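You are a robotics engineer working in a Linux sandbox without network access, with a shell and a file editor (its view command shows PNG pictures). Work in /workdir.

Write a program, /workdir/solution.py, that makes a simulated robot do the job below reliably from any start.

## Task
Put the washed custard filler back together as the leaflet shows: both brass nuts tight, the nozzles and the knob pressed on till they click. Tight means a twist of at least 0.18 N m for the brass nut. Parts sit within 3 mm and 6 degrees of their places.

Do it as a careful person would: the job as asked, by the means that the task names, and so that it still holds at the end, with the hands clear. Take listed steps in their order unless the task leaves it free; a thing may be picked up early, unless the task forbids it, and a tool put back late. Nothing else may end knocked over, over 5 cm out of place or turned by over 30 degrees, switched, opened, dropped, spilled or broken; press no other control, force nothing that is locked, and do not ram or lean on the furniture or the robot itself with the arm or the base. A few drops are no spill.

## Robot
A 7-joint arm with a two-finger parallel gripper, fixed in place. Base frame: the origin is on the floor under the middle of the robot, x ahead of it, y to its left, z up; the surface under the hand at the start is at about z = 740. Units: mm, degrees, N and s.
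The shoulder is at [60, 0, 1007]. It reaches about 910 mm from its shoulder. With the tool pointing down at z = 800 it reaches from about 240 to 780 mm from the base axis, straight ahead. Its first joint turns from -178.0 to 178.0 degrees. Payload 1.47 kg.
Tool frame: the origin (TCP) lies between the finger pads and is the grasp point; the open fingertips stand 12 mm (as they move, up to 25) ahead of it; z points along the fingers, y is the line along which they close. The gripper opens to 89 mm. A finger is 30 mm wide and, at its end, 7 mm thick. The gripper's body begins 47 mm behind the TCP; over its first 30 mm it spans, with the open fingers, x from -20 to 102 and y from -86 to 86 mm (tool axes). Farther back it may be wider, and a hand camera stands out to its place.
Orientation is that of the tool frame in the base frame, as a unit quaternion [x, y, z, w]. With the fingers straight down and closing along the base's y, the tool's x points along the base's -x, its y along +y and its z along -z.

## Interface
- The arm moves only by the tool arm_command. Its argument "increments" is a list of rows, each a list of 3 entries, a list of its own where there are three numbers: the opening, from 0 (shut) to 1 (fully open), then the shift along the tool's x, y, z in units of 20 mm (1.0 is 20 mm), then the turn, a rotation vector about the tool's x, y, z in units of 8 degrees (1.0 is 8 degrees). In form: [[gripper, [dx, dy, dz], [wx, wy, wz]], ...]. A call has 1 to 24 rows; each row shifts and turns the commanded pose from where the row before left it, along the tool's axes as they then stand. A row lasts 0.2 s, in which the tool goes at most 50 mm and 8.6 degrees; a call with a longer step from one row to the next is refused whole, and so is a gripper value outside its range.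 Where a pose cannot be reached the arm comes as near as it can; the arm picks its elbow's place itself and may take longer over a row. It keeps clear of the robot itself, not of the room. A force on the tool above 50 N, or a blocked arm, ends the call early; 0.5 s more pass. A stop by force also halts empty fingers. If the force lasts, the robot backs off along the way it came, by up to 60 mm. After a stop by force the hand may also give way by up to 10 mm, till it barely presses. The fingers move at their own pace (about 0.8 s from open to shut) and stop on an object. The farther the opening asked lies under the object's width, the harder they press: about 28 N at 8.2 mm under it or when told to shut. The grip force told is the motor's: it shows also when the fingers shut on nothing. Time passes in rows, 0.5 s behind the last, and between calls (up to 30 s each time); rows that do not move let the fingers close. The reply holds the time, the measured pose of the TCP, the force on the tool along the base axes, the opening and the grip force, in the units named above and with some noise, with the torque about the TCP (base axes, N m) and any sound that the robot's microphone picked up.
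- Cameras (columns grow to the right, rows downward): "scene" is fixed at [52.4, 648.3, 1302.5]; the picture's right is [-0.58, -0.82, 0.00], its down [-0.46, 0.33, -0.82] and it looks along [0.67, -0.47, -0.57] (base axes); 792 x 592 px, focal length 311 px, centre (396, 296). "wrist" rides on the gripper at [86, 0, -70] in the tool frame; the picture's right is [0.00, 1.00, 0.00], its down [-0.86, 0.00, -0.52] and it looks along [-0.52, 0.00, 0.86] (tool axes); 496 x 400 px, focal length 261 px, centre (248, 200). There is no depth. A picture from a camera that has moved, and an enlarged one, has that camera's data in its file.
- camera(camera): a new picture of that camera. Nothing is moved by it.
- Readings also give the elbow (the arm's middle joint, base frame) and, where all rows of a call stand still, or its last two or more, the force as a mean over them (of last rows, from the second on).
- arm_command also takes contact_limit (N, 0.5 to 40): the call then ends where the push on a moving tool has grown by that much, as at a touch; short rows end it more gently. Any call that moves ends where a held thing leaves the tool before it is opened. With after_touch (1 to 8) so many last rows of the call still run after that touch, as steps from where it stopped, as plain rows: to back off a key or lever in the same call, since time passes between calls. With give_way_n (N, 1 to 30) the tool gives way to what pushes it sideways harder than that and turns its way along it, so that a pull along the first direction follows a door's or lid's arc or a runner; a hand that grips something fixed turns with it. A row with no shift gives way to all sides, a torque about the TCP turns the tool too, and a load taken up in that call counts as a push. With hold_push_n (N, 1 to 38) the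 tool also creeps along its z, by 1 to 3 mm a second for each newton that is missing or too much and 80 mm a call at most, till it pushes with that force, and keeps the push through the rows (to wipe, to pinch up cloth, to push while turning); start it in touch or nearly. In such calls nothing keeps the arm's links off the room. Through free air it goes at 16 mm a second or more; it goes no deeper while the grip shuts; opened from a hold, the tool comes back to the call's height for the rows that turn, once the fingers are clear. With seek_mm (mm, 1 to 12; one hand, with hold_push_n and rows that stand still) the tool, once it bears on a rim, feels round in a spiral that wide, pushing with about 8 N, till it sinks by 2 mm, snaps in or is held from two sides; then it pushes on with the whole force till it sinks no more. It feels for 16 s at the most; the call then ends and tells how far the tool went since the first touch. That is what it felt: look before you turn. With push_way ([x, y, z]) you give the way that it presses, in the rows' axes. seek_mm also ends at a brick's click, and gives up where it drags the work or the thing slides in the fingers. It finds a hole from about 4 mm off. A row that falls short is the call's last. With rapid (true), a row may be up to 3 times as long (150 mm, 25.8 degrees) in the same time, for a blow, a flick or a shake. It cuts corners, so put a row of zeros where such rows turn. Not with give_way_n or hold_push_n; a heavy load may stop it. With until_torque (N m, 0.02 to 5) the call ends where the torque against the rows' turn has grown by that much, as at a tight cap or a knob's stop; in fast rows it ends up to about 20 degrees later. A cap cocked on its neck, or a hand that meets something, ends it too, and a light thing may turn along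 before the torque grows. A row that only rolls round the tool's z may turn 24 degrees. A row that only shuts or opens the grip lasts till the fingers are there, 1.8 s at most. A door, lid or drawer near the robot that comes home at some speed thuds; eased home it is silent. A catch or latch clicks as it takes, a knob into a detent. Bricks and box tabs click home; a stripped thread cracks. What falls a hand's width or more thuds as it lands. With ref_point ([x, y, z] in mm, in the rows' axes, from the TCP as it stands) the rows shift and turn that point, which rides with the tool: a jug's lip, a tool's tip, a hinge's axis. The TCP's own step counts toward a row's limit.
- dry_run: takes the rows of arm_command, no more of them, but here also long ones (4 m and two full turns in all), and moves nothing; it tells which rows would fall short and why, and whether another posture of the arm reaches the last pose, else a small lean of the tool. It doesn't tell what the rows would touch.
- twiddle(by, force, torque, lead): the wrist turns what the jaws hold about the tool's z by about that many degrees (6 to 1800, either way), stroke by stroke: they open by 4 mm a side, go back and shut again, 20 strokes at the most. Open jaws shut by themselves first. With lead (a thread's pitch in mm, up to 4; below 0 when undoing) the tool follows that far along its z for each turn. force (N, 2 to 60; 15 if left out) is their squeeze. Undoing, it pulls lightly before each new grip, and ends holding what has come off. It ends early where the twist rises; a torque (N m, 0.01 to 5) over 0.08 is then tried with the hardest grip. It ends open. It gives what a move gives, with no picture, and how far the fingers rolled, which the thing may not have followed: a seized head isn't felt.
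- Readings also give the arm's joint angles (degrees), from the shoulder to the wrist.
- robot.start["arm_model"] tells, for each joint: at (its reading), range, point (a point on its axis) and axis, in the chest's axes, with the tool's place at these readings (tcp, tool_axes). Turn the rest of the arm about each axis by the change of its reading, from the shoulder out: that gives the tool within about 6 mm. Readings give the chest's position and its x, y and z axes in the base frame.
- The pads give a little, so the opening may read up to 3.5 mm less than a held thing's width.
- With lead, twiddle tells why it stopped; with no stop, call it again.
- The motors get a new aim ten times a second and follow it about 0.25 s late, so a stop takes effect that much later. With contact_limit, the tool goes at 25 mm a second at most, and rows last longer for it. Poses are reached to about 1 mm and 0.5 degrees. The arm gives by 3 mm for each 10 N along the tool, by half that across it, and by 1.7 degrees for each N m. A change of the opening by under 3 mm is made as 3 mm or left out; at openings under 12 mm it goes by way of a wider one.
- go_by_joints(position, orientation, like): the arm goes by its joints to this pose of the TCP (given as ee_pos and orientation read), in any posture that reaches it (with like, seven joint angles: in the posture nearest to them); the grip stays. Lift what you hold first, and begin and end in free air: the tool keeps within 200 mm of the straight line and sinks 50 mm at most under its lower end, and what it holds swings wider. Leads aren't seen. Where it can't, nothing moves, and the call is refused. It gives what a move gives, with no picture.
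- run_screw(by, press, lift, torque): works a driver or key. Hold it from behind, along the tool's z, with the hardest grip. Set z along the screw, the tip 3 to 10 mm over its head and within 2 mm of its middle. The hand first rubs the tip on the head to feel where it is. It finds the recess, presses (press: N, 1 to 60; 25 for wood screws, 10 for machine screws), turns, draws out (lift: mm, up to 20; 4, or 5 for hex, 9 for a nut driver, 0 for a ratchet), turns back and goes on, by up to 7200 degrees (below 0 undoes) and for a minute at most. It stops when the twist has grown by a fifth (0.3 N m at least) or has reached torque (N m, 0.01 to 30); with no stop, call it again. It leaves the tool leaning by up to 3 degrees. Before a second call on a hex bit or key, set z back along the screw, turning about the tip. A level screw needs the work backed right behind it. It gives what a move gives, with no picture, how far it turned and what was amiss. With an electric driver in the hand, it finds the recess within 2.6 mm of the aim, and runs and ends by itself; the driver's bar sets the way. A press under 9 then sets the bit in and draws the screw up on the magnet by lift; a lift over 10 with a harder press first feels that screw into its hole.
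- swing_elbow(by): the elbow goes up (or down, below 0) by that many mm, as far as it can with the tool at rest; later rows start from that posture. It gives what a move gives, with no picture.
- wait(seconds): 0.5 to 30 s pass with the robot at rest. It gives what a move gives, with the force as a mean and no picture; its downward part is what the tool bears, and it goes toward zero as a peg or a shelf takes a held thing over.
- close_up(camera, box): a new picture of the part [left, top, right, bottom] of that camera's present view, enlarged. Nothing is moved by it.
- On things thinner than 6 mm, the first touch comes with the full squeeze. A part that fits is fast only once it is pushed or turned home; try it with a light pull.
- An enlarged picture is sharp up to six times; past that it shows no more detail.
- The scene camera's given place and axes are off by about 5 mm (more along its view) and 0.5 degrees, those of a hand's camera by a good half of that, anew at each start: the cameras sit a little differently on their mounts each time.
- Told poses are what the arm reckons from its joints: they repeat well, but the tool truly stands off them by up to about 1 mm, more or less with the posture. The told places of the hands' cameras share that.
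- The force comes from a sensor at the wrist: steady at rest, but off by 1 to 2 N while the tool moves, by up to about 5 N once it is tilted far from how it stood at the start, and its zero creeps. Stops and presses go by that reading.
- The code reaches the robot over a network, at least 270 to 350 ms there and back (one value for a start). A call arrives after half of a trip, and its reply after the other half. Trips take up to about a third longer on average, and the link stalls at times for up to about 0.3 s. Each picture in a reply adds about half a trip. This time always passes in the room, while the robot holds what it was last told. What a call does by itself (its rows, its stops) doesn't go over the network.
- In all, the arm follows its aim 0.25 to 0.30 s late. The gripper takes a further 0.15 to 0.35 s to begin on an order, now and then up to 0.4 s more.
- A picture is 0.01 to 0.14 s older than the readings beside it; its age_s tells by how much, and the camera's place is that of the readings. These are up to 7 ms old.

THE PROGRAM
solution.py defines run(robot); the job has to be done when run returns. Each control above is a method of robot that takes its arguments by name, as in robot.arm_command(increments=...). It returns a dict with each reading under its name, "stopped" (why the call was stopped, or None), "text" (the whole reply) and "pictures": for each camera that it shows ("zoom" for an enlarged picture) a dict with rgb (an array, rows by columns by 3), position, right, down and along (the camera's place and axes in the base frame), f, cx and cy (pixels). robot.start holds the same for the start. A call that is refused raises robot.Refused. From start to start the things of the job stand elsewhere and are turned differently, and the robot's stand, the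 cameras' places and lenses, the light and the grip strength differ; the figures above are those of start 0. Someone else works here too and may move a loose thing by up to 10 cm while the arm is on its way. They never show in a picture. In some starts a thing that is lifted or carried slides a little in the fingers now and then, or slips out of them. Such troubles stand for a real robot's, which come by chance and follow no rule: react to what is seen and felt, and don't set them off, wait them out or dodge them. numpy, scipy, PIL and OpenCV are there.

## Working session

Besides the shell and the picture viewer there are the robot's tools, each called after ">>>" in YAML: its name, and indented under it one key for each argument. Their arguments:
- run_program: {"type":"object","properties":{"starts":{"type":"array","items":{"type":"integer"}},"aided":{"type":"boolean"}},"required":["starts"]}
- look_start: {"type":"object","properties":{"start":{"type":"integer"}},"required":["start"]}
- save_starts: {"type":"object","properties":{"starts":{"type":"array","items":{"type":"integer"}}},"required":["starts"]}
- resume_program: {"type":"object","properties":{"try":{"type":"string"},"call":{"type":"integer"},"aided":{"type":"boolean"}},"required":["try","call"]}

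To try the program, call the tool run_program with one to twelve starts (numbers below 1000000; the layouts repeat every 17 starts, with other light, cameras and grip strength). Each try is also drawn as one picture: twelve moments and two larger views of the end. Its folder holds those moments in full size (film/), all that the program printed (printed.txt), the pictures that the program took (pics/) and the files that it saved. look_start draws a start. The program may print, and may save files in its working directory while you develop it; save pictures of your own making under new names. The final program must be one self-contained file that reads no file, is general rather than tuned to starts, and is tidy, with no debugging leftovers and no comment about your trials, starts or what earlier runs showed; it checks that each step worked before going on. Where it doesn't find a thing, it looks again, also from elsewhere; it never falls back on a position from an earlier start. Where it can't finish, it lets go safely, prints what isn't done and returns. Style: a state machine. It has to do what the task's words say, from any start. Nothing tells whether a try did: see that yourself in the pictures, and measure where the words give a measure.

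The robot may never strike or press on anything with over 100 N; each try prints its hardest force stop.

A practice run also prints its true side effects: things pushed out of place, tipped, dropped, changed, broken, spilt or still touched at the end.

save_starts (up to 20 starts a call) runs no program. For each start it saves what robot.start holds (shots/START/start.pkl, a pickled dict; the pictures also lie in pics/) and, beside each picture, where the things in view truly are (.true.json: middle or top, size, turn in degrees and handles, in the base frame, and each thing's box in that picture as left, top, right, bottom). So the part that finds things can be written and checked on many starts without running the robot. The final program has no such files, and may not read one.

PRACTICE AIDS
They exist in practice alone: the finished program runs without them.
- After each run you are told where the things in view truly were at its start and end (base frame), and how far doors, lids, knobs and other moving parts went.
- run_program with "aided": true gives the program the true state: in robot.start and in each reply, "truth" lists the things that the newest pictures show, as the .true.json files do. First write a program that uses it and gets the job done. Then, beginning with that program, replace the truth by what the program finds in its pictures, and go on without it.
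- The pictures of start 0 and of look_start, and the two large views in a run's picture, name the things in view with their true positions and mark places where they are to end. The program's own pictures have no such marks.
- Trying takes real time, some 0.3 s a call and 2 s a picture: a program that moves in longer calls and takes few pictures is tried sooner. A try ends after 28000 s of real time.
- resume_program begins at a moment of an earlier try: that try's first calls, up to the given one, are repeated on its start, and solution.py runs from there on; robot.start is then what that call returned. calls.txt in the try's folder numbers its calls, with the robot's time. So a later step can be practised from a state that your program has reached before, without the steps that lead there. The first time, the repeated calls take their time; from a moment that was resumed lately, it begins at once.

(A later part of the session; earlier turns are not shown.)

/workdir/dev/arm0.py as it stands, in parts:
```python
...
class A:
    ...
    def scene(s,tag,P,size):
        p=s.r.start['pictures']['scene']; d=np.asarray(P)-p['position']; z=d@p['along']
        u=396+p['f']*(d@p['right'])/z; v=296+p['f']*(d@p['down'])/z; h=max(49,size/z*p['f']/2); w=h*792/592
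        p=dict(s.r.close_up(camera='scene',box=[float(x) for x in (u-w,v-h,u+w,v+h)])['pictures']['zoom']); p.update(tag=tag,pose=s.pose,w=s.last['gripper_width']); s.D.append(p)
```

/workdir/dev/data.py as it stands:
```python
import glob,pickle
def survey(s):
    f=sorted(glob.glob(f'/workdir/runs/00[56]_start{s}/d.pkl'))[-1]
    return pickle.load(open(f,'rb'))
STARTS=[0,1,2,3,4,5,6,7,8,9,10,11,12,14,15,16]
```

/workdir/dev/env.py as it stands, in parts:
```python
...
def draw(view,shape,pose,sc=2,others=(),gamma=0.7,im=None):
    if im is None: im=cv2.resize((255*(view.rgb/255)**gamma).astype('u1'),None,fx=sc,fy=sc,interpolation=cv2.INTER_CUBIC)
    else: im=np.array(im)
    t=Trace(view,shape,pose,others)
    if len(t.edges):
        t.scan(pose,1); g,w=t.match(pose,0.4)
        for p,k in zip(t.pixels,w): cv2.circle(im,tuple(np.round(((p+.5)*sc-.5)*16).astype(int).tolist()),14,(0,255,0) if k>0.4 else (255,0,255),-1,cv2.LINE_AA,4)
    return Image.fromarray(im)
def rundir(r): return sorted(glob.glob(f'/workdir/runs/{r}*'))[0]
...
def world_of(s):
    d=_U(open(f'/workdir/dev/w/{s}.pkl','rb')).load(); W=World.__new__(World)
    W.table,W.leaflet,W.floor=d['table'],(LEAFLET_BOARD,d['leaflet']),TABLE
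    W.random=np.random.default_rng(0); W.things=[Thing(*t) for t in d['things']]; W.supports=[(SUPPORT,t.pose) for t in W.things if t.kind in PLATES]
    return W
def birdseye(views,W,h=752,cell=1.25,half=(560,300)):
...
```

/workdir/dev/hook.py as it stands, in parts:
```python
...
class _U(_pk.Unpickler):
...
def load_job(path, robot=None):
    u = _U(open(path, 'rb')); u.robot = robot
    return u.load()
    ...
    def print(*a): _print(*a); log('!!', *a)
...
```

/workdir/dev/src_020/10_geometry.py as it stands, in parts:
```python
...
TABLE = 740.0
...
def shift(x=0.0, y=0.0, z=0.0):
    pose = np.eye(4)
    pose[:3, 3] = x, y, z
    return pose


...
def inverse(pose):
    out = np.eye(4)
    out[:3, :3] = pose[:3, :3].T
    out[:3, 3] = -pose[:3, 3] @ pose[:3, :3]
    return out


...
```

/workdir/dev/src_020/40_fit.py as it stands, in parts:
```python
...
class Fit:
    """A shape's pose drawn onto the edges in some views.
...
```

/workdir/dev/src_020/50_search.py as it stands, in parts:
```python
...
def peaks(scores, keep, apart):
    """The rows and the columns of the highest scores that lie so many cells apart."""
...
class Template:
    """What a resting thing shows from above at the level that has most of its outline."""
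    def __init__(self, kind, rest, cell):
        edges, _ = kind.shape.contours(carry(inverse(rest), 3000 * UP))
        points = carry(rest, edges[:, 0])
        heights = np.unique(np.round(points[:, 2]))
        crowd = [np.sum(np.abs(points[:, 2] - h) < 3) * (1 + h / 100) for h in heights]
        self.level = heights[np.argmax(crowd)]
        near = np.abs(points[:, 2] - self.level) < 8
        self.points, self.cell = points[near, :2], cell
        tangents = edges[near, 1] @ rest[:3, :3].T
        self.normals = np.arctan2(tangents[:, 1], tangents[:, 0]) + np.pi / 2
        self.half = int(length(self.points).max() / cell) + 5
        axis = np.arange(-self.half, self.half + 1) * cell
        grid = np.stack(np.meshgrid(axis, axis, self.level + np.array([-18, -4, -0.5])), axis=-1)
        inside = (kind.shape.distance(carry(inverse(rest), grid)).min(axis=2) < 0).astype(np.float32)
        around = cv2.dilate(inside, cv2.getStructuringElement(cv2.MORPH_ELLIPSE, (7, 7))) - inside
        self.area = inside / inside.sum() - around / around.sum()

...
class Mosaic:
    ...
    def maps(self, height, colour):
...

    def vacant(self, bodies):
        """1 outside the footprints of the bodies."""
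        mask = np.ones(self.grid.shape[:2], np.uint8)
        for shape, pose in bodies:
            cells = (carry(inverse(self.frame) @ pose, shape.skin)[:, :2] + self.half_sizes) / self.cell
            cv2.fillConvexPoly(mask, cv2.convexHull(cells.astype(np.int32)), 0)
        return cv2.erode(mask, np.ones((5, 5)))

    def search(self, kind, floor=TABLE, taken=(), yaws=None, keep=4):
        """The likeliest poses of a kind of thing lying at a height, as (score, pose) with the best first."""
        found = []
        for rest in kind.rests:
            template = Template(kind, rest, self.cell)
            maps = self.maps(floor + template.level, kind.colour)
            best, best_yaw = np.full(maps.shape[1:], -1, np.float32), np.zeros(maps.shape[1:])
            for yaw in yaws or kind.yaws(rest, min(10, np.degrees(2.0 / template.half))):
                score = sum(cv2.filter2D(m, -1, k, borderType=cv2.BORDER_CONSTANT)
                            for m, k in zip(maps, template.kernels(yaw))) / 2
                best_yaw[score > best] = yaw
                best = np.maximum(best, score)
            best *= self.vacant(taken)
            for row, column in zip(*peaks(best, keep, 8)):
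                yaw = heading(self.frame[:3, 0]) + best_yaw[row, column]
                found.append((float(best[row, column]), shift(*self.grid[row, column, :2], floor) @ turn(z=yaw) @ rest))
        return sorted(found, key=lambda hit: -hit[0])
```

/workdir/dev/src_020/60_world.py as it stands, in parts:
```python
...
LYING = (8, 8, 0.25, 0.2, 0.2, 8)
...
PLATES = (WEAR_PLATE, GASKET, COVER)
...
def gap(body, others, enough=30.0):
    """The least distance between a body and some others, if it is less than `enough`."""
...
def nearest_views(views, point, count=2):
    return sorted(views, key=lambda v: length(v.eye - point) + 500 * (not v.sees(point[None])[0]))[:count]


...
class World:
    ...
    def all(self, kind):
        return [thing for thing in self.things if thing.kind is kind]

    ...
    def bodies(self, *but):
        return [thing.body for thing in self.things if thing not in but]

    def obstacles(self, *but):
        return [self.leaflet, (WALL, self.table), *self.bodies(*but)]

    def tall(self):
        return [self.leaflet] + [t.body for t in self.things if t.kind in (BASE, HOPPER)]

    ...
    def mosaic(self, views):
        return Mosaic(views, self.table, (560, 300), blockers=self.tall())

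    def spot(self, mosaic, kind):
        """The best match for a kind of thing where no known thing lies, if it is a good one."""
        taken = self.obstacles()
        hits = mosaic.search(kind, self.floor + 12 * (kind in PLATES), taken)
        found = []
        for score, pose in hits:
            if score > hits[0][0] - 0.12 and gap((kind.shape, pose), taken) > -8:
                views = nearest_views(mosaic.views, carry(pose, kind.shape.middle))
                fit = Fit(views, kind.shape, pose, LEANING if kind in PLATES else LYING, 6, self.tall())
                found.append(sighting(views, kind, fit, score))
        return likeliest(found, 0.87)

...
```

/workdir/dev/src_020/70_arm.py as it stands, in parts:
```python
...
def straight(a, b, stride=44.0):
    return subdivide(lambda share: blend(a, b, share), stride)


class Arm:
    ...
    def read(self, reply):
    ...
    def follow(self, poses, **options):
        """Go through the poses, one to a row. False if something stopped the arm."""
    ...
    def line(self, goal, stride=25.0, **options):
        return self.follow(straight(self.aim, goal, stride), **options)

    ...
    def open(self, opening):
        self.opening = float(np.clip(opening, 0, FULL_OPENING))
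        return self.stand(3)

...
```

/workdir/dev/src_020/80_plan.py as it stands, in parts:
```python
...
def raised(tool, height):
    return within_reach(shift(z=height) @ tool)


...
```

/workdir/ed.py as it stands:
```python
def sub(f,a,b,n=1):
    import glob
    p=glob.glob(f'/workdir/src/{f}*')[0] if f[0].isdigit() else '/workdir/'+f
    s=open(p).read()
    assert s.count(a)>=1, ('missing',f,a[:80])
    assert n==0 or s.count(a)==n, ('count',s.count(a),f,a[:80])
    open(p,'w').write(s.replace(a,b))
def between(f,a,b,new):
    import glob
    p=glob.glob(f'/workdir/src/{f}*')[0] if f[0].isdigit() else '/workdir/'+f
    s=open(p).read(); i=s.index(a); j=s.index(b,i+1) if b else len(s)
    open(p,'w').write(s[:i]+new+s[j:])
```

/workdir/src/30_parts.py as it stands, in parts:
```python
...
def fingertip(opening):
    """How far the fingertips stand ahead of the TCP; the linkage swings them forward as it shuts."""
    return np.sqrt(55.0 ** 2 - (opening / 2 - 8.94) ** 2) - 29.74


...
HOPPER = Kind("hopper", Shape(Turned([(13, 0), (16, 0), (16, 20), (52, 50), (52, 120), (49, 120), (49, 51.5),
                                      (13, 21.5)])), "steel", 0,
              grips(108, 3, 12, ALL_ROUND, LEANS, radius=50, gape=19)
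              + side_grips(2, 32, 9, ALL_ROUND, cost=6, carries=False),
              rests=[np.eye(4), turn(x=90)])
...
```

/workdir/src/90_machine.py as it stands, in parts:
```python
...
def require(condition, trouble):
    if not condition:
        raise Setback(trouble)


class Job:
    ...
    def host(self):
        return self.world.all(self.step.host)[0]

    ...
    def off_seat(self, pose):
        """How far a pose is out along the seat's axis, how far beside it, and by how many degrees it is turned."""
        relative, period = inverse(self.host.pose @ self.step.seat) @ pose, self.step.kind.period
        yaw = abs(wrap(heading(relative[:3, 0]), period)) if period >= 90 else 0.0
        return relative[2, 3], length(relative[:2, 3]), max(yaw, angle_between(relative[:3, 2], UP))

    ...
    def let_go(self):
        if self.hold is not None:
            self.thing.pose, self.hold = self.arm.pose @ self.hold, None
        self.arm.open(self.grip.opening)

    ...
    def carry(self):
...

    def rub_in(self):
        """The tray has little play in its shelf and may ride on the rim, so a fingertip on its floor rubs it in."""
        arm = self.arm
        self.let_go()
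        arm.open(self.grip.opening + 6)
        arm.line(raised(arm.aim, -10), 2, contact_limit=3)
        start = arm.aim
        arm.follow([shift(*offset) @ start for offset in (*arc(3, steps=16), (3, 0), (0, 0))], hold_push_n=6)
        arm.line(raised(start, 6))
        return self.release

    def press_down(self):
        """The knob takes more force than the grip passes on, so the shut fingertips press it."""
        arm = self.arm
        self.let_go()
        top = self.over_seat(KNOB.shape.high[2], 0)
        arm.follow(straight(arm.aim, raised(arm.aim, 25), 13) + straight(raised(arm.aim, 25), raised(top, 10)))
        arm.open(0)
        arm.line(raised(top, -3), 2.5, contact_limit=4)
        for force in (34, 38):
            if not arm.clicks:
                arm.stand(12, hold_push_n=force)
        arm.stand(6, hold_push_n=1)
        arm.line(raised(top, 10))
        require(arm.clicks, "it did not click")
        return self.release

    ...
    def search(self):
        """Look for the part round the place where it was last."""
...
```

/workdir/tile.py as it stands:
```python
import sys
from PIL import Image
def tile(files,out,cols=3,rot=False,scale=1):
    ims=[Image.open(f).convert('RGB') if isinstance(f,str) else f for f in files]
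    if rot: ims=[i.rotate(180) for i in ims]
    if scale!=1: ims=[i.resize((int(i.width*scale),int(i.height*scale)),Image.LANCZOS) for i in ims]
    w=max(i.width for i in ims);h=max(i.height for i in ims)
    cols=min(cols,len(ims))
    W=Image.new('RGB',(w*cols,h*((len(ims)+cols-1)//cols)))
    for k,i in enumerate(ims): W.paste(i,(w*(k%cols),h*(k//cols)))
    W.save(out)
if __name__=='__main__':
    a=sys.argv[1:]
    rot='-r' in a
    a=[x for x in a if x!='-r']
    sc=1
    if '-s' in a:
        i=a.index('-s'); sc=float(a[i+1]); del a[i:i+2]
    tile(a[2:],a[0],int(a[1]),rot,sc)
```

View /tmp/a.png

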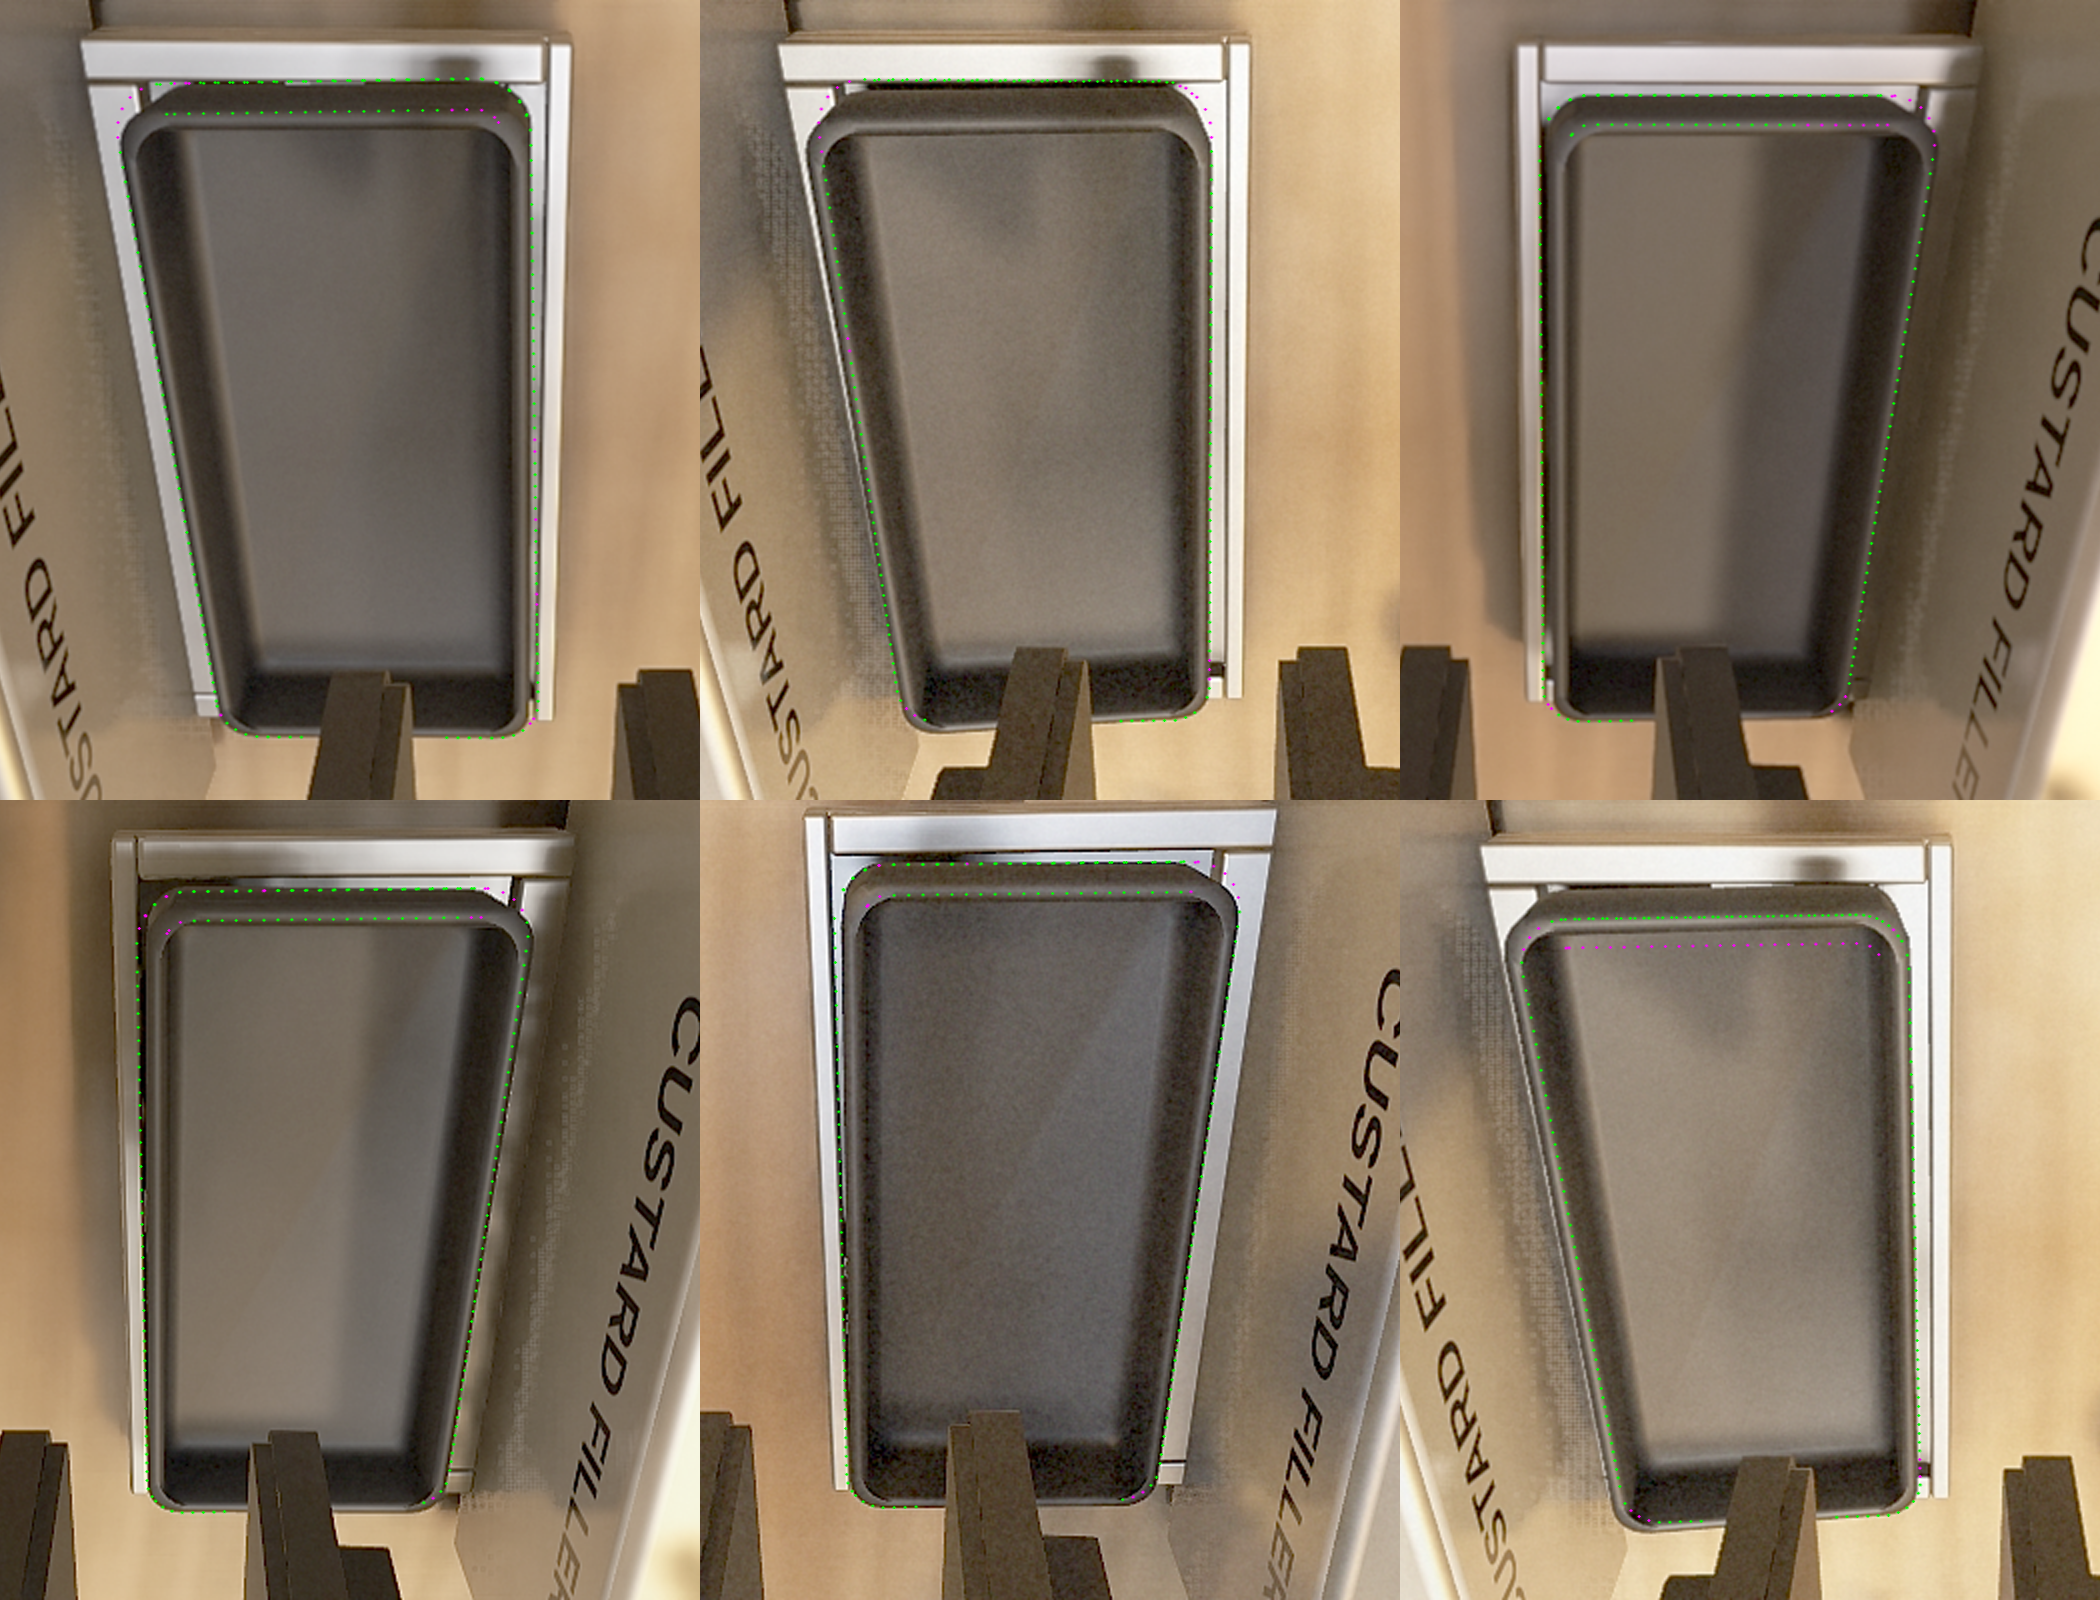

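```bash
cd /workdir && export OMP_NUM_THREADS=1 && cat > /tmp/e.py <<'E'
from ed import *
between('90','    def rub_in(self):','    def press_down','''    def rub_in(self):
        """The tray has little play in its shelf and may ride on the rim, so a fingertip on its floor rubs it in."""
        arm = self.arm
        self.let_go()
        start = raised(arm.aim, -10)
        arm.line(start, 2, contact_limit=3)
        strokes = np.array([(0, 0), (0, -9), (8, -8), (-8, -8), (0, -5)]) @ self.host.pose[:3, :2].T
        tools = [shift(*stroke) @ arm.aim for stroke in strokes]
        arm.follow([tool for a, b in zip(tools, tools[1:]) for tool in straight(a, b, 2)], hold_push_n=6)
        height = self.off_seat(arm.pose @ shift(z=fingertip(arm.width)))[0]
        arm.line(raised(arm.aim, 8))
        require(height < 7.5 + self.setbacks, "it does not lie flat")
        return self.release

''')
sub('90','''        start = raised(arm.aim, -10)
        arm.line(start, 2, contact_limit=3)
''','''        arm.line(raised(arm.aim, -10), 2, contact_limit=3)
''')
E
PYTHONPATH=. python3 /tmp/e.py; cat > /tmp/t.py <<'E'
exec(open('/workdir/dev/env.py').read())
ims=[]
for r in ('020_start26','020_start42','020_start50','015_start25','015_start26'):
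    f=sorted(glob.glob(rundir(r)+'/s/*_choose.pkl'),key=lambda f:int(f.split('/')[-1].split('_')[0]))[0]
    job=load_job(f); W=job.world; W.things=[t for t in W.things if t.kind is not HOPPER]
    if not hasattr(W,'floor'): W.floor=TABLE
    W.random=np.random.default_rng(0)
    s=int(r.split('start')[1])%17
    tr=[x for x in json.load(open(glob.glob(f'/workdir/shots/{s}/pics/*scene.true.json')[0]))if x['name']=='hopper'] if 0 else None
    views=job.views; m=W.mosaic(views); hits=m.search(HOPPER,W.floor,W.obstacles())
    print(r,[t.middle for t in world_of(s).all(HOPPER)])
    for sc,p in hits[:5]:
        vs=nearest_views(views,carry(p,HOPPER.shape.middle)); fit=Fit(vs,HOPPER.shape,p,LYING,6,W.tall())
        print('   ',round(sc,2),round(fit.score,2),carry(fit.pose,HOPPER.shape.middle),fit.pose[:3,2],round(gap((HOPPER.shape,p),W.obstacles())))
    sc,p=hits[0];vs=nearest_views(views,carry(p,HOPPER.shape.middle)); fit=Fit(vs,HOPPER.shape,p,LYING,6,W.tall())
    ims+=[draw(v,HOPPER.shape,fit.pose,1.5) for v in vs]
tile(ims[:6],'/tmp/a.png',2)
E
python3 /tmp/t.py
```

```text
020_start26 [array([667.85, 104.82, 791.95])]
    0.17 0.12 [239.82 884.09 791.59] [-0.03  1.    0.  ] 14
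    0.17 0.58 [667.98 106.03 791.7 ] [ 0.18 -0.98 -0.  ] 11
    0.16 0.09 [230.67 874.78 791.6 ] [-0.03  1.   -0.  ] 13
    0.14 0.09 [217.58 858.14 791.59] [-0.15  0.99 -0.  ] 10
    0.14 0.17 [222.5  234.38 799.62] [0. 0. 1.] 30
020_start42 [array([747.45, 338.46, 792.34])]
    0.17 0.1 [209.58 916.51 791.83] [-0.17  0.99  0.  ] 16
    0.15 0.13 [183.84 907.79 791.82] [ 0.7   0.71 -0.  ] 30
    0.14 0.09 [215.59 926.13 791.82] [-0.05  1.   -0.  ] 7
    0.12 0.13 [218.24 241.37 799.84] [-0. -0.  1.] 23
    0.12 0.55 [744.16 339.25 791.79] [0.91 0.41 0.  ] 30
020_start50 [array([553.45, 410.69, 791.6 ])]
    0.18 0.12 [131.78 915.15 792.51] [-1.    0.09  0.  ] 15
    0.17 0.07 [ 75.   824.97 792.5 ] [-0.73 -0.68  0.  ] 1
    0.15 0.62 [556.35 411.87 792.45] [0.38 0.92 0.  ] 30
    0.15 0.09 [ 44.98 793.87 792.48] [0.68 0.73 0.  ] -3
    0.12 0.14 [106.51 277.49 800.48] [0. 0. 1.] 30
015_start25 [array([747.45, 338.46, 792.34])]
    0.16 0.11 [199.96 913.77 791.99] [-0.03  1.    0.  ] 24
    0.13 0.19 [731.33 330.84 791.96] [0.91 0.41 0.  ] 30
    0.13 0.1 [217.84 931.22 791.99] [-0.03  1.    0.  ] 11
    0.13 0.07 [-91.04 596.4  792.01] [1.   0.07 0.  ] 8
    0.12 0.16 [257.18 204.21 800.01] [ 0. -0.  1.] 30
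015_start26 [array([667.85, 104.82, 791.95])]
    0.17 0.61 [667.21 105.74 791.89] [ 0.18 -0.98 -0.  ] 11
    0.13 0.16 [260.49 203.95 799.75] [-0.  0.  1.] 25
    0.13 0.07 [926.22 177.02 791.66] [-0.76  0.64 -0.  ] 30
    0.13 0.11 [722.39  93.06 799.7 ] [ 0. -0.  1.] -6
    0.13 0.05 [229.29 874.76 791.7 ] [-0.98 -0.19 -0.  ] 17
```

View /tmp/a.png

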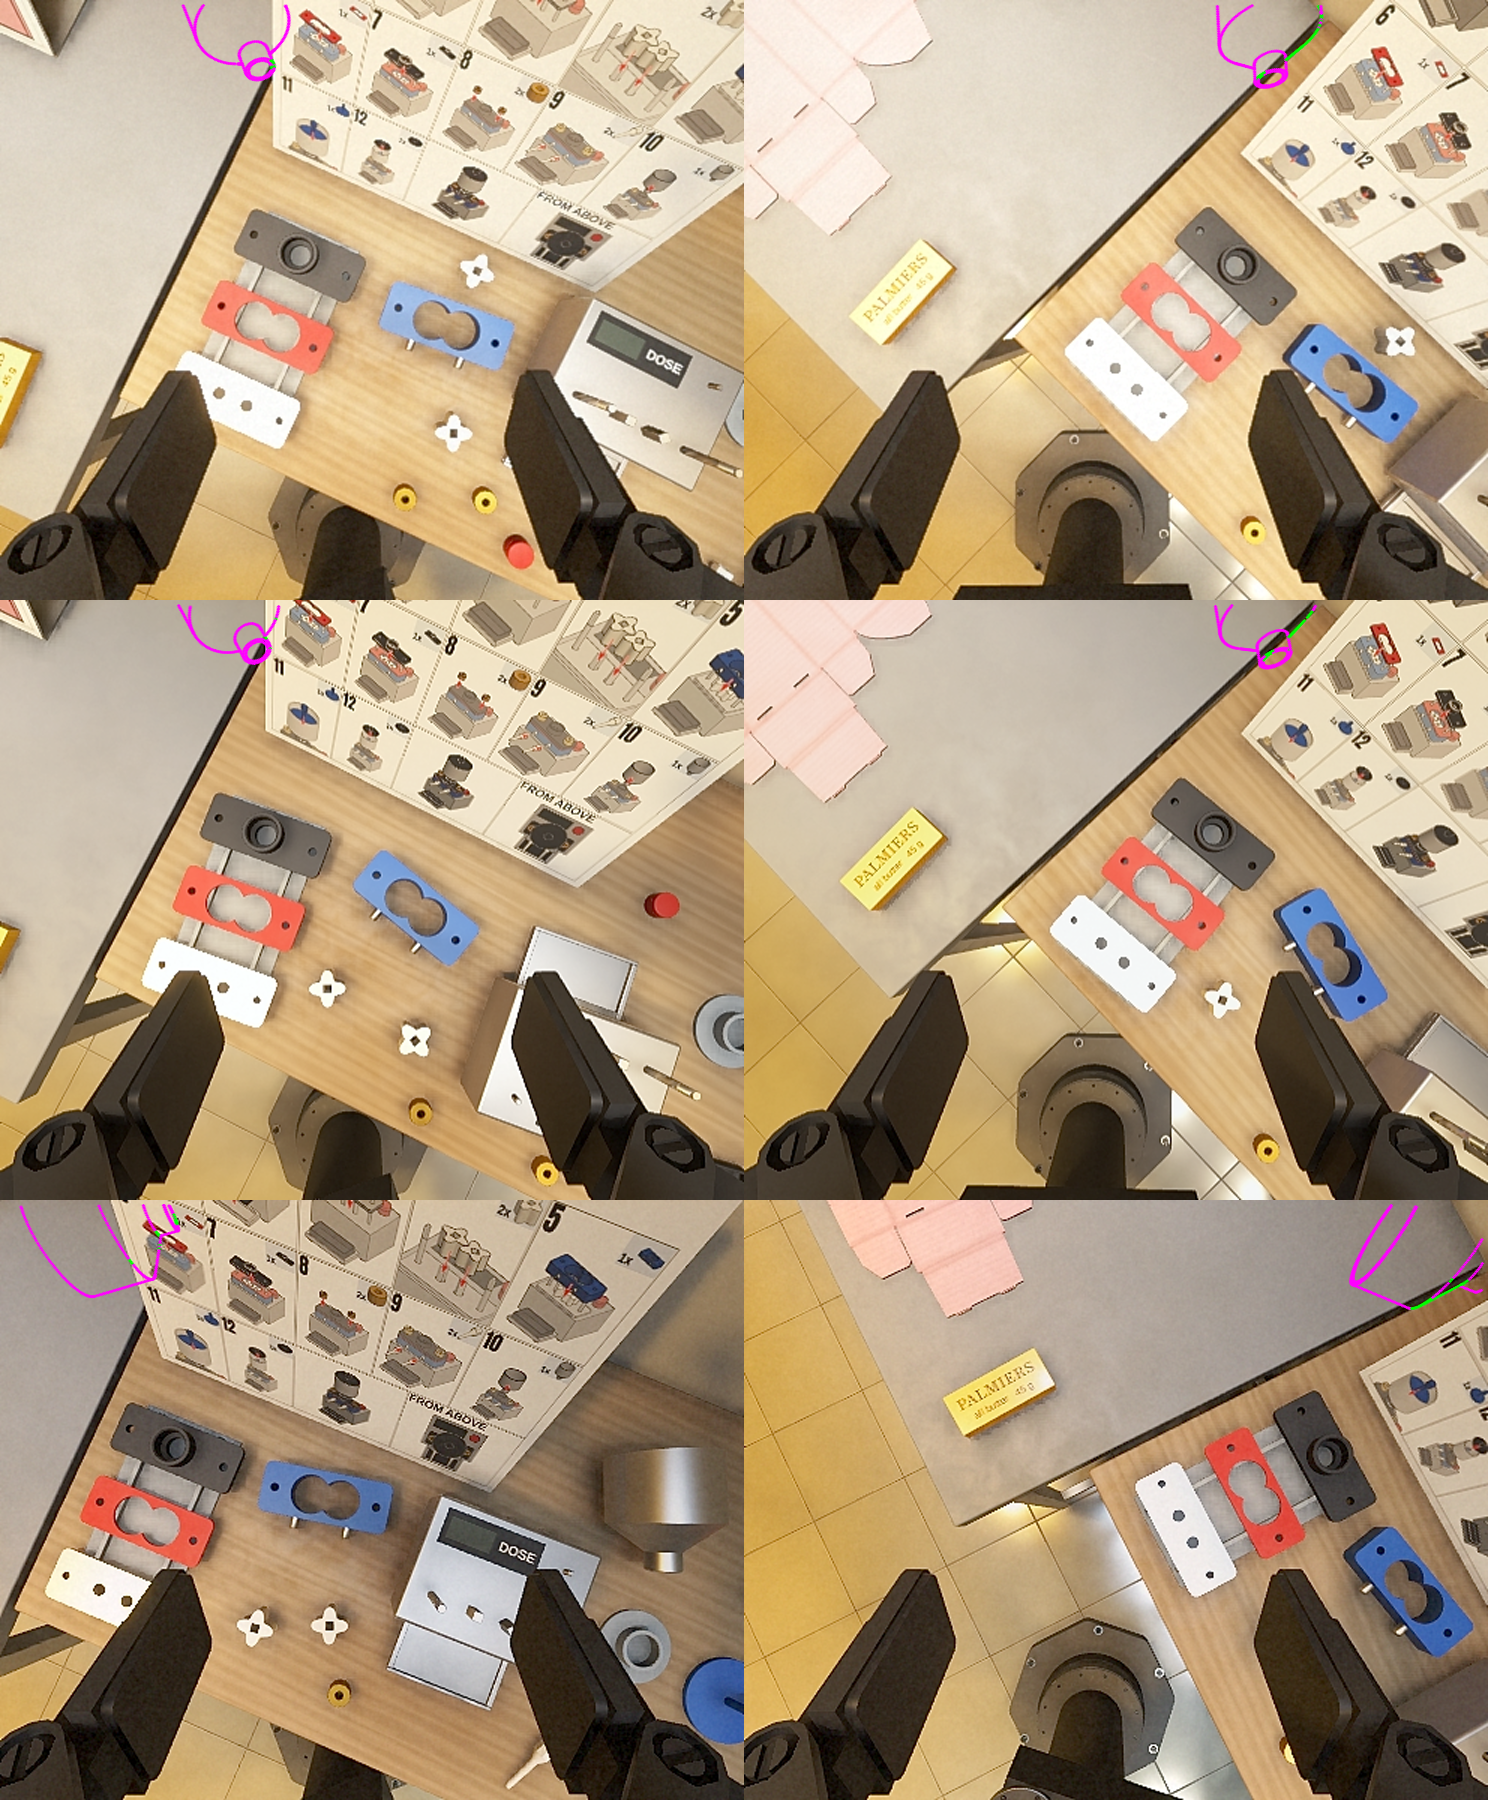

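```bash
cd /workdir && export OMP_NUM_THREADS=1 && cat > /tmp/e.py <<'E'
from ed import *
sub('50','''        grid = np.stack(np.meshgrid(axis, axis, self.level + np.array([-18, -4, -0.5])), axis=-1)
''','''        grid = np.stack(np.meshgrid(axis, axis, np.arange(self.level - 18.5, heights[-1], 2)), axis=-1)
''')
E
PYTHONPATH=. python3 /tmp/e.py; python3 /tmp/t.py
```

```text
020_start26 [array([667.85, 104.82, 791.95])]
    0.27 0.11 [ 675.3  -149.81  791.59] [ 0.69 -0.73  0.  ] 30
    0.27 0.11 [971.57 142.08 791.62] [ 0.68 -0.73  0.  ] 30
    0.26 0.11 [239.49 882.23 791.59] [-1.    0.08  0.  ] 12
    0.25 0.05 [233.77 855.87 791.59] [0.24 0.97 0.  ] 2
    0.14 0.17 [222.5  234.38 799.62] [0. 0. 1.] 30
020_start42 [array([747.45, 338.46, 792.34])]
    0.28 0.03 [194.52 884.17 791.83] [-0.85 -0.53  0.  ] 4
    0.27 0.1 [-77.82 597.32 791.83] [-0.77  0.64 -0.  ] 14
    0.26 0.12 [ 645.68 -119.78  791.83] [ 0.69 -0.72  0.  ] 30
    0.26 0.05 [183.06 864.84 791.83] [-0.74  0.67 -0.  ] -9
    0.12 0.13 [218.24 241.37 799.84] [-0. -0.  1.] 23
020_start50 [array([553.45, 410.69, 791.6 ])]
    0.33 0.03 [147.23 893.73 792.5 ] [-0.76  0.64  0.  ] -23
    0.3 0.13 [137.5  920.76 792.51] [-1.    0.09  0.  ] 8
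    0.28 0.1 [570.48 608.54 792.5 ] [-0.15 -0.99 -0.  ] -30
    0.27 0.1 [581.11 588.98 792.51] [-0.77  0.63  0.  ] -30
    0.12 0.14 [106.51 277.49 800.48] [0. 0. 1.] 30
015_start25 [array([747.45, 338.46, 792.34])]
    0.28 0.11 [-70.57 597.28 791.98] [-0.68  0.73  0.  ] 15
    0.27 0.09 [-83.94 624.88 792.  ] [-0.62 -0.79 -0.  ] 30
    0.26 0.12 [ 638.81 -116.94  792.  ] [ 0.7  -0.71  0.  ] 30
    0.26 0.04 [204.58 896.35 792.  ] [-0.84 -0.55  0.  ] 10
    0.12 0.16 [257.18 204.21 800.01] [ 0. -0.  1.] 30
015_start26 [array([667.85, 104.82, 791.95])]
    0.29 0.02 [253.21 857.55 791.7 ] [-0.65  0.76 -0.  ] -22
    0.28 0.1 [937.71 107.66 791.69] [ 0.66 -0.75  0.  ] 30
    0.27 0.14 [232.58 880.94 791.69] [ 0.65 -0.76 -0.  ] 16
    0.26 0.05 [934.9   89.84 791.69] [ 0.93  0.37 -0.  ] 30
    0.13 0.16 [260.49 203.95 799.75] [-0.  0.  1.] 25
```

```bash
cd /workdir && export OMP_NUM_THREADS=1 && cat > /tmp/t2.py <<'E'
exec(open('/workdir/dev/env.py').read())
ims=[]
for r in ('020_start26','020_start42','020_start50'):
    f=sorted(glob.glob(rundir(r)+'/s/*_choose.pkl'),key=lambda f:int(f.split('/')[-1].split('_')[0]))[0]
    job=load_job(f); W=job.world; W.things=[t for t in W.things if t.kind is not HOPPER]
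    m=W.mosaic(job.views); M=m.maps(792,'steel')
    ims.append(birdseye(job.views,W,792,2))
    ims.append(Image.fromarray((255*np.dstack([M[2],np.hypot(M[0],M[1]),M[2]])[::-1]).astype('u1')))
T=Template(HOPPER,HOPPER.rests[1],2); print(T.level,len(T.points))
tile(ims,'/tmp/a.png',2,scale=1.5)
E
python3 /tmp/t2.py
```

```text
55.0 183
```

View /tmp/a.png

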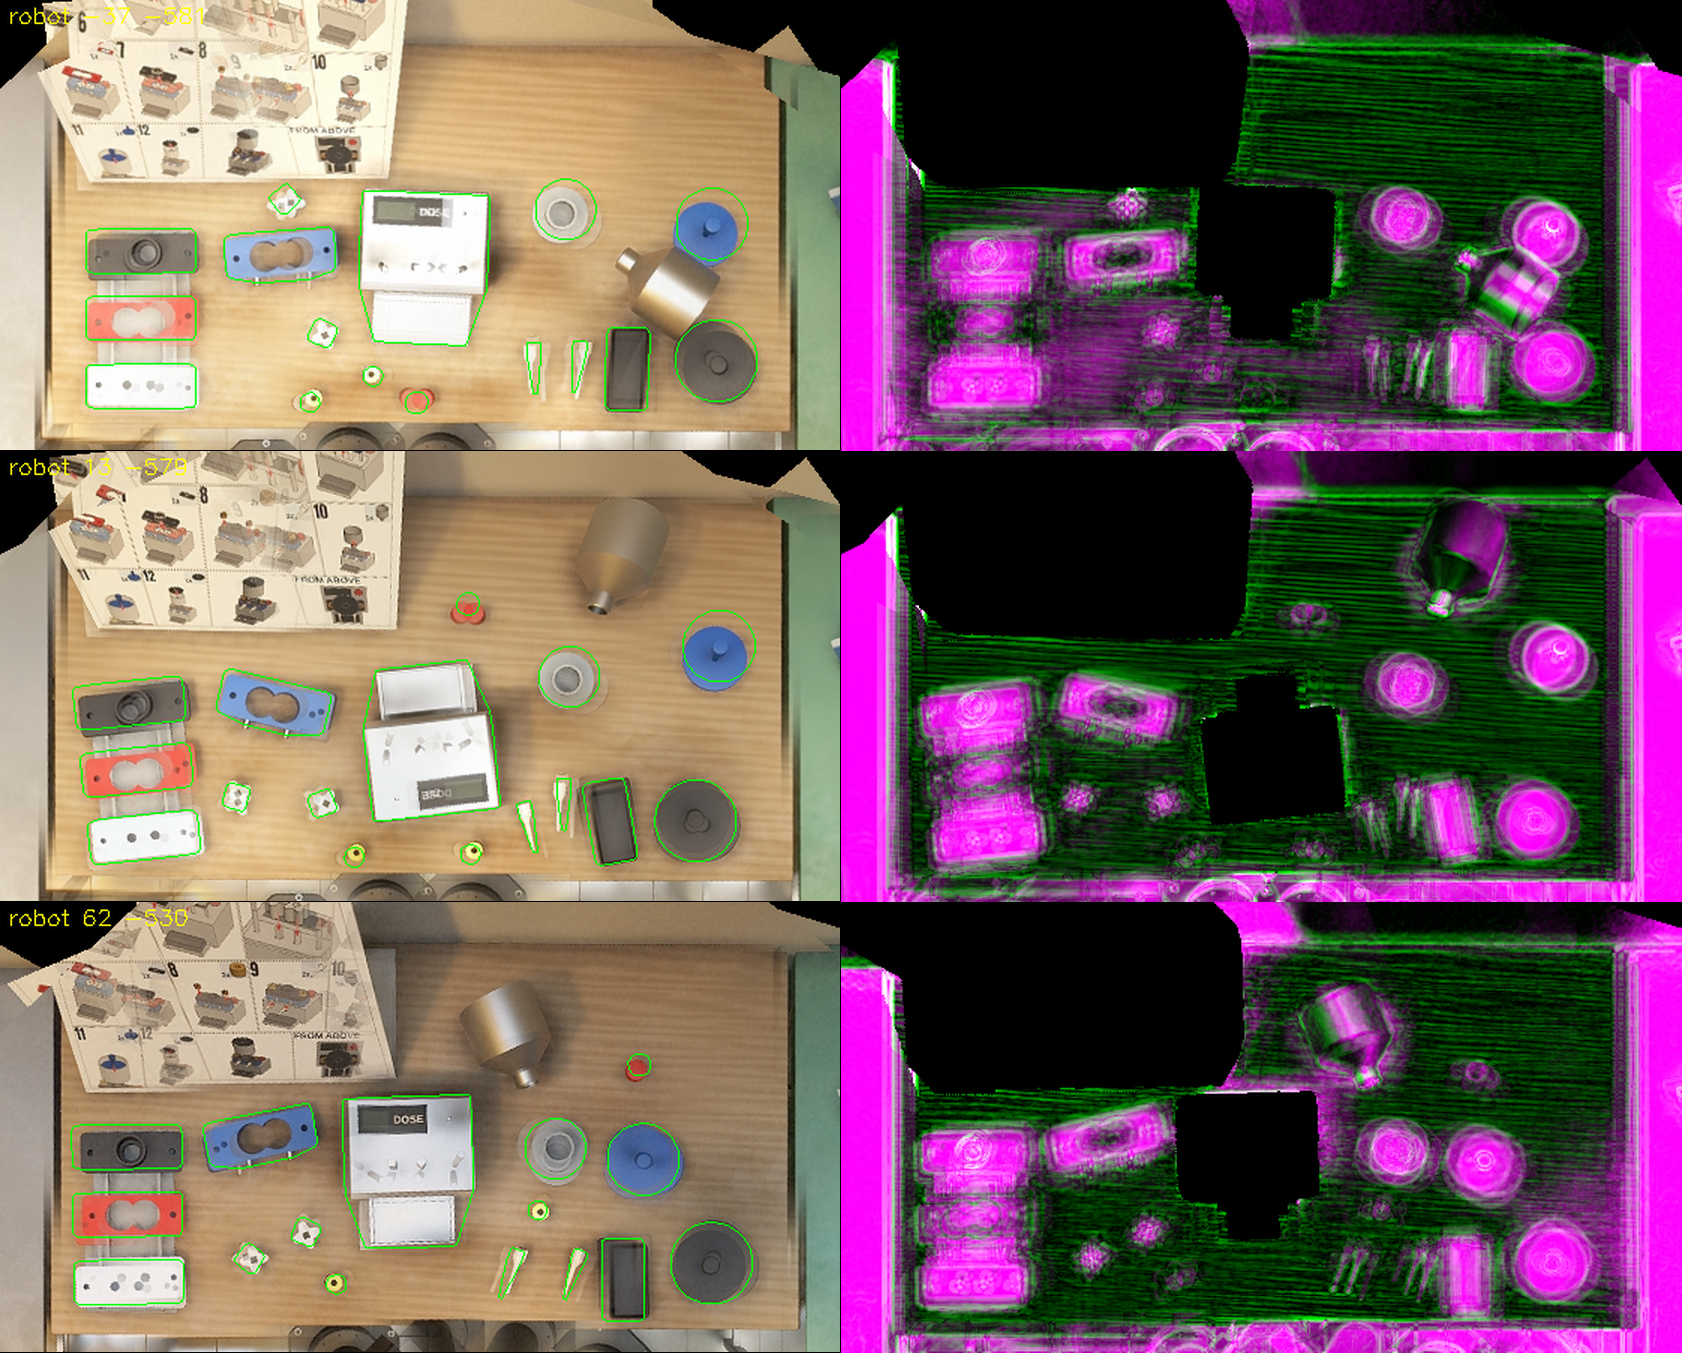

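```bash
cd /workdir && export OMP_NUM_THREADS=1 && cat > /tmp/e.py <<'E'
from ed import *
sub('50','''    def vacant(self, bodies):
        """1 outside the footprints of the bodies."""
        mask = np.ones(self.grid.shape[:2], np.uint8)
''','''    def vacant(self, bodies, border):
        """1 outside the footprints of the bodies and inside a border (mm)."""
        mask = np.uint8(np.all(np.abs(carry(inverse(self.frame), self.grid)[..., :2]) < self.half_sizes - border, axis=2))
''')
sub('50','taken=(), yaws=None, keep=4):','taken=(), border=0, yaws=None):')
sub('50','self.vacant(taken)','self.vacant(taken, border)')
sub('50','peaks(best, keep, 8)','peaks(best, 6, 7)')
sub('60','(560, 300), blockers','(560, 335), blockers')
sub('60','''        taken = self.obstacles()
        hits = mosaic.search(kind, self.floor + 12 * (kind in PLATES), taken)
''','''        taken = self.obstacles() + self.supports * (kind not in PLATES)
        hits = mosaic.search(kind, self.floor + 12 * (kind in PLATES), taken, 60 + kind.shape.radius / 3)
''')
sub('60','LEANING if kind in PLATES else LYING, 6, self.tall())','LEANING if kind in PLATES else LYING, 6 + 8 * (kind is HOPPER), self.tall())')
E
PYTHONPATH=. python3 /tmp/e.py; ls runs/005_start8 runs/006_start16 runs/012_start25 runs/013_start26 | head -40; sed -i 's/m.search(HOPPER,W.floor,W.obstacles())/m.search(HOPPER,W.floor,W.obstacles(),86)/; s/hits\[:5\]/hits[:7]/; s/LYING,6,/LYING,14,/g' /tmp/t.py; python3 /tmp/t.py
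```

```text
runs/005_start8:
calls.txt
d.pkl
film
film.png
pics
printed.txt
solution.py

runs/006_start16:
calls.txt
d.pkl
film
film.png
pics
printed.txt
solution.py

runs/012_start25:
calls.txt
film
film.png
fits.pkl
log.txt
pics
printed.txt
s
solution.py
v

runs/013_start26:
film
film.png
fits.pkl
log.txt
pics
printed.txt
s
solution.py
020_start26 [array([667.85, 104.82, 791.95])]
    0.22 0.17 [707.61  66.94 791.6 ] [-0.24  0.97  0.  ] 4
    0.22 0.1 [692.38  77.44 791.59] [ 0.84 -0.54  0.  ] 1
    0.2 0.12 [529.45  72.12 791.62] [ 0.92 -0.39  0.  ] -1
    0.19 0.15 [544.73  83.68 791.57] [ 0.29 -0.96  0.  ] -2
    0.19 0.13 [209.29 575.08 791.62] [0.35 0.94 0.  ] -4
    0.18 0.16 [166.49 607.98 791.58] [ 0.71  0.7  -0.  ] -4
    0.12 0.1 [720.71  95.9  799.59] [ 0. -0.  1.] -5
020_start42 [array([747.45, 338.46, 792.34])]
    0.21 0.17 [734.12 180.28 791.89] [ 0.67 -0.74  0.  ] -3
    0.21 0.13 [166.11 614.57 791.83] [0.25 0.97 0.  ] -4
    0.2 0.18 [115.8  643.07 791.83] [0.68 0.73 0.  ] -4
    0.19 0.13 [724.31 127.3  791.81] [ 0.44  0.9  -0.  ] -3
    0.19 0.11 [714.07 159.56 791.82] [ 0.97 -0.24 -0.  ] -4
    0.19 0.23 [467.45 121.   791.81] [ 0.83 -0.56 -0.  ] -1
    0.11 0.1 [182.27 752.38 799.82] [-0. -0.  1.] 5
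020_start50 [array([553.45, 410.69, 791.6 ])]
    0.2 0.15 [ 66.84 662.55 792.52] [0.77 0.63 0.  ] -4
    0.2 0.13 [584.12 445.26 792.47] [ 0.16 -0.99  0.  ] 30
    0.19 0.11 [566.65 586.91 792.49] [0.23 0.97 0.  ] -30
    0.18 0.16 [581.78 445.07 792.47] [-0.95 -0.32 -0.  ] 30
    0.18 0.22 [297.28 486.08 792.5 ] [-0.72  0.7  -0.  ] -11
    0.18 0.28 [416.43 105.59 792.5 ] [ 0.72 -0.7  -0.  ] -2
    0.1 0.11 [282.43 489.25 800.51] [0. 0. 1.] -8
015_start25 [array([747.45, 338.46, 792.34])]
    0.21 0.13 [158.32 622.94 791.99] [ 0.98 -0.21 -0.  ] -4
    0.2 0.13 [161.93 621.37 792.01] [ 0.23  0.97 -0.  ] -4
    0.2 0.13 [130.63 647.46 791.97] [ 0.47  0.88 -0.  ] -4
    0.2 0.11 [719.68 183.33 791.94] [ 0.68 -0.74 -0.  ] -3
    0.2 0.12 [182.44 603.72 791.99] [-0.51  0.86 -0.  ] -4
    0.2 0.14 [731.61 130.55 791.95] [0.19 0.98 0.  ] -3
    0.1 0.11 [184.29 764.97 800.02] [-0.  0.  1.] 1
015_start26 [array([667.85, 104.82, 791.95])]
    0.19 0.11 [692.89  74.19 791.73] [ 0.19  0.98 -0.  ] 3
    0.19 0.12 [682.78  93.51 791.69] [ 0.93 -0.36  0.  ] -2
    0.19 0.17 [733.5   74.84 791.74] [ 0.64  0.77 -0.  ] -3
    0.19 0.13 [604.3  280.05 791.67] [ 0.67 -0.74  0.  ] -2
    0.19 0.1 [193.62 587.16 791.69] [ 0.96 -0.29 -0.  ] -4
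    0.19 0.16 [178.55 610.99 791.69] [ 0.68  0.74 -0.  ] -4
    0.12 0.1 [721.98  92.23 799.7 ] [ 0. -0.  1.] -7
```

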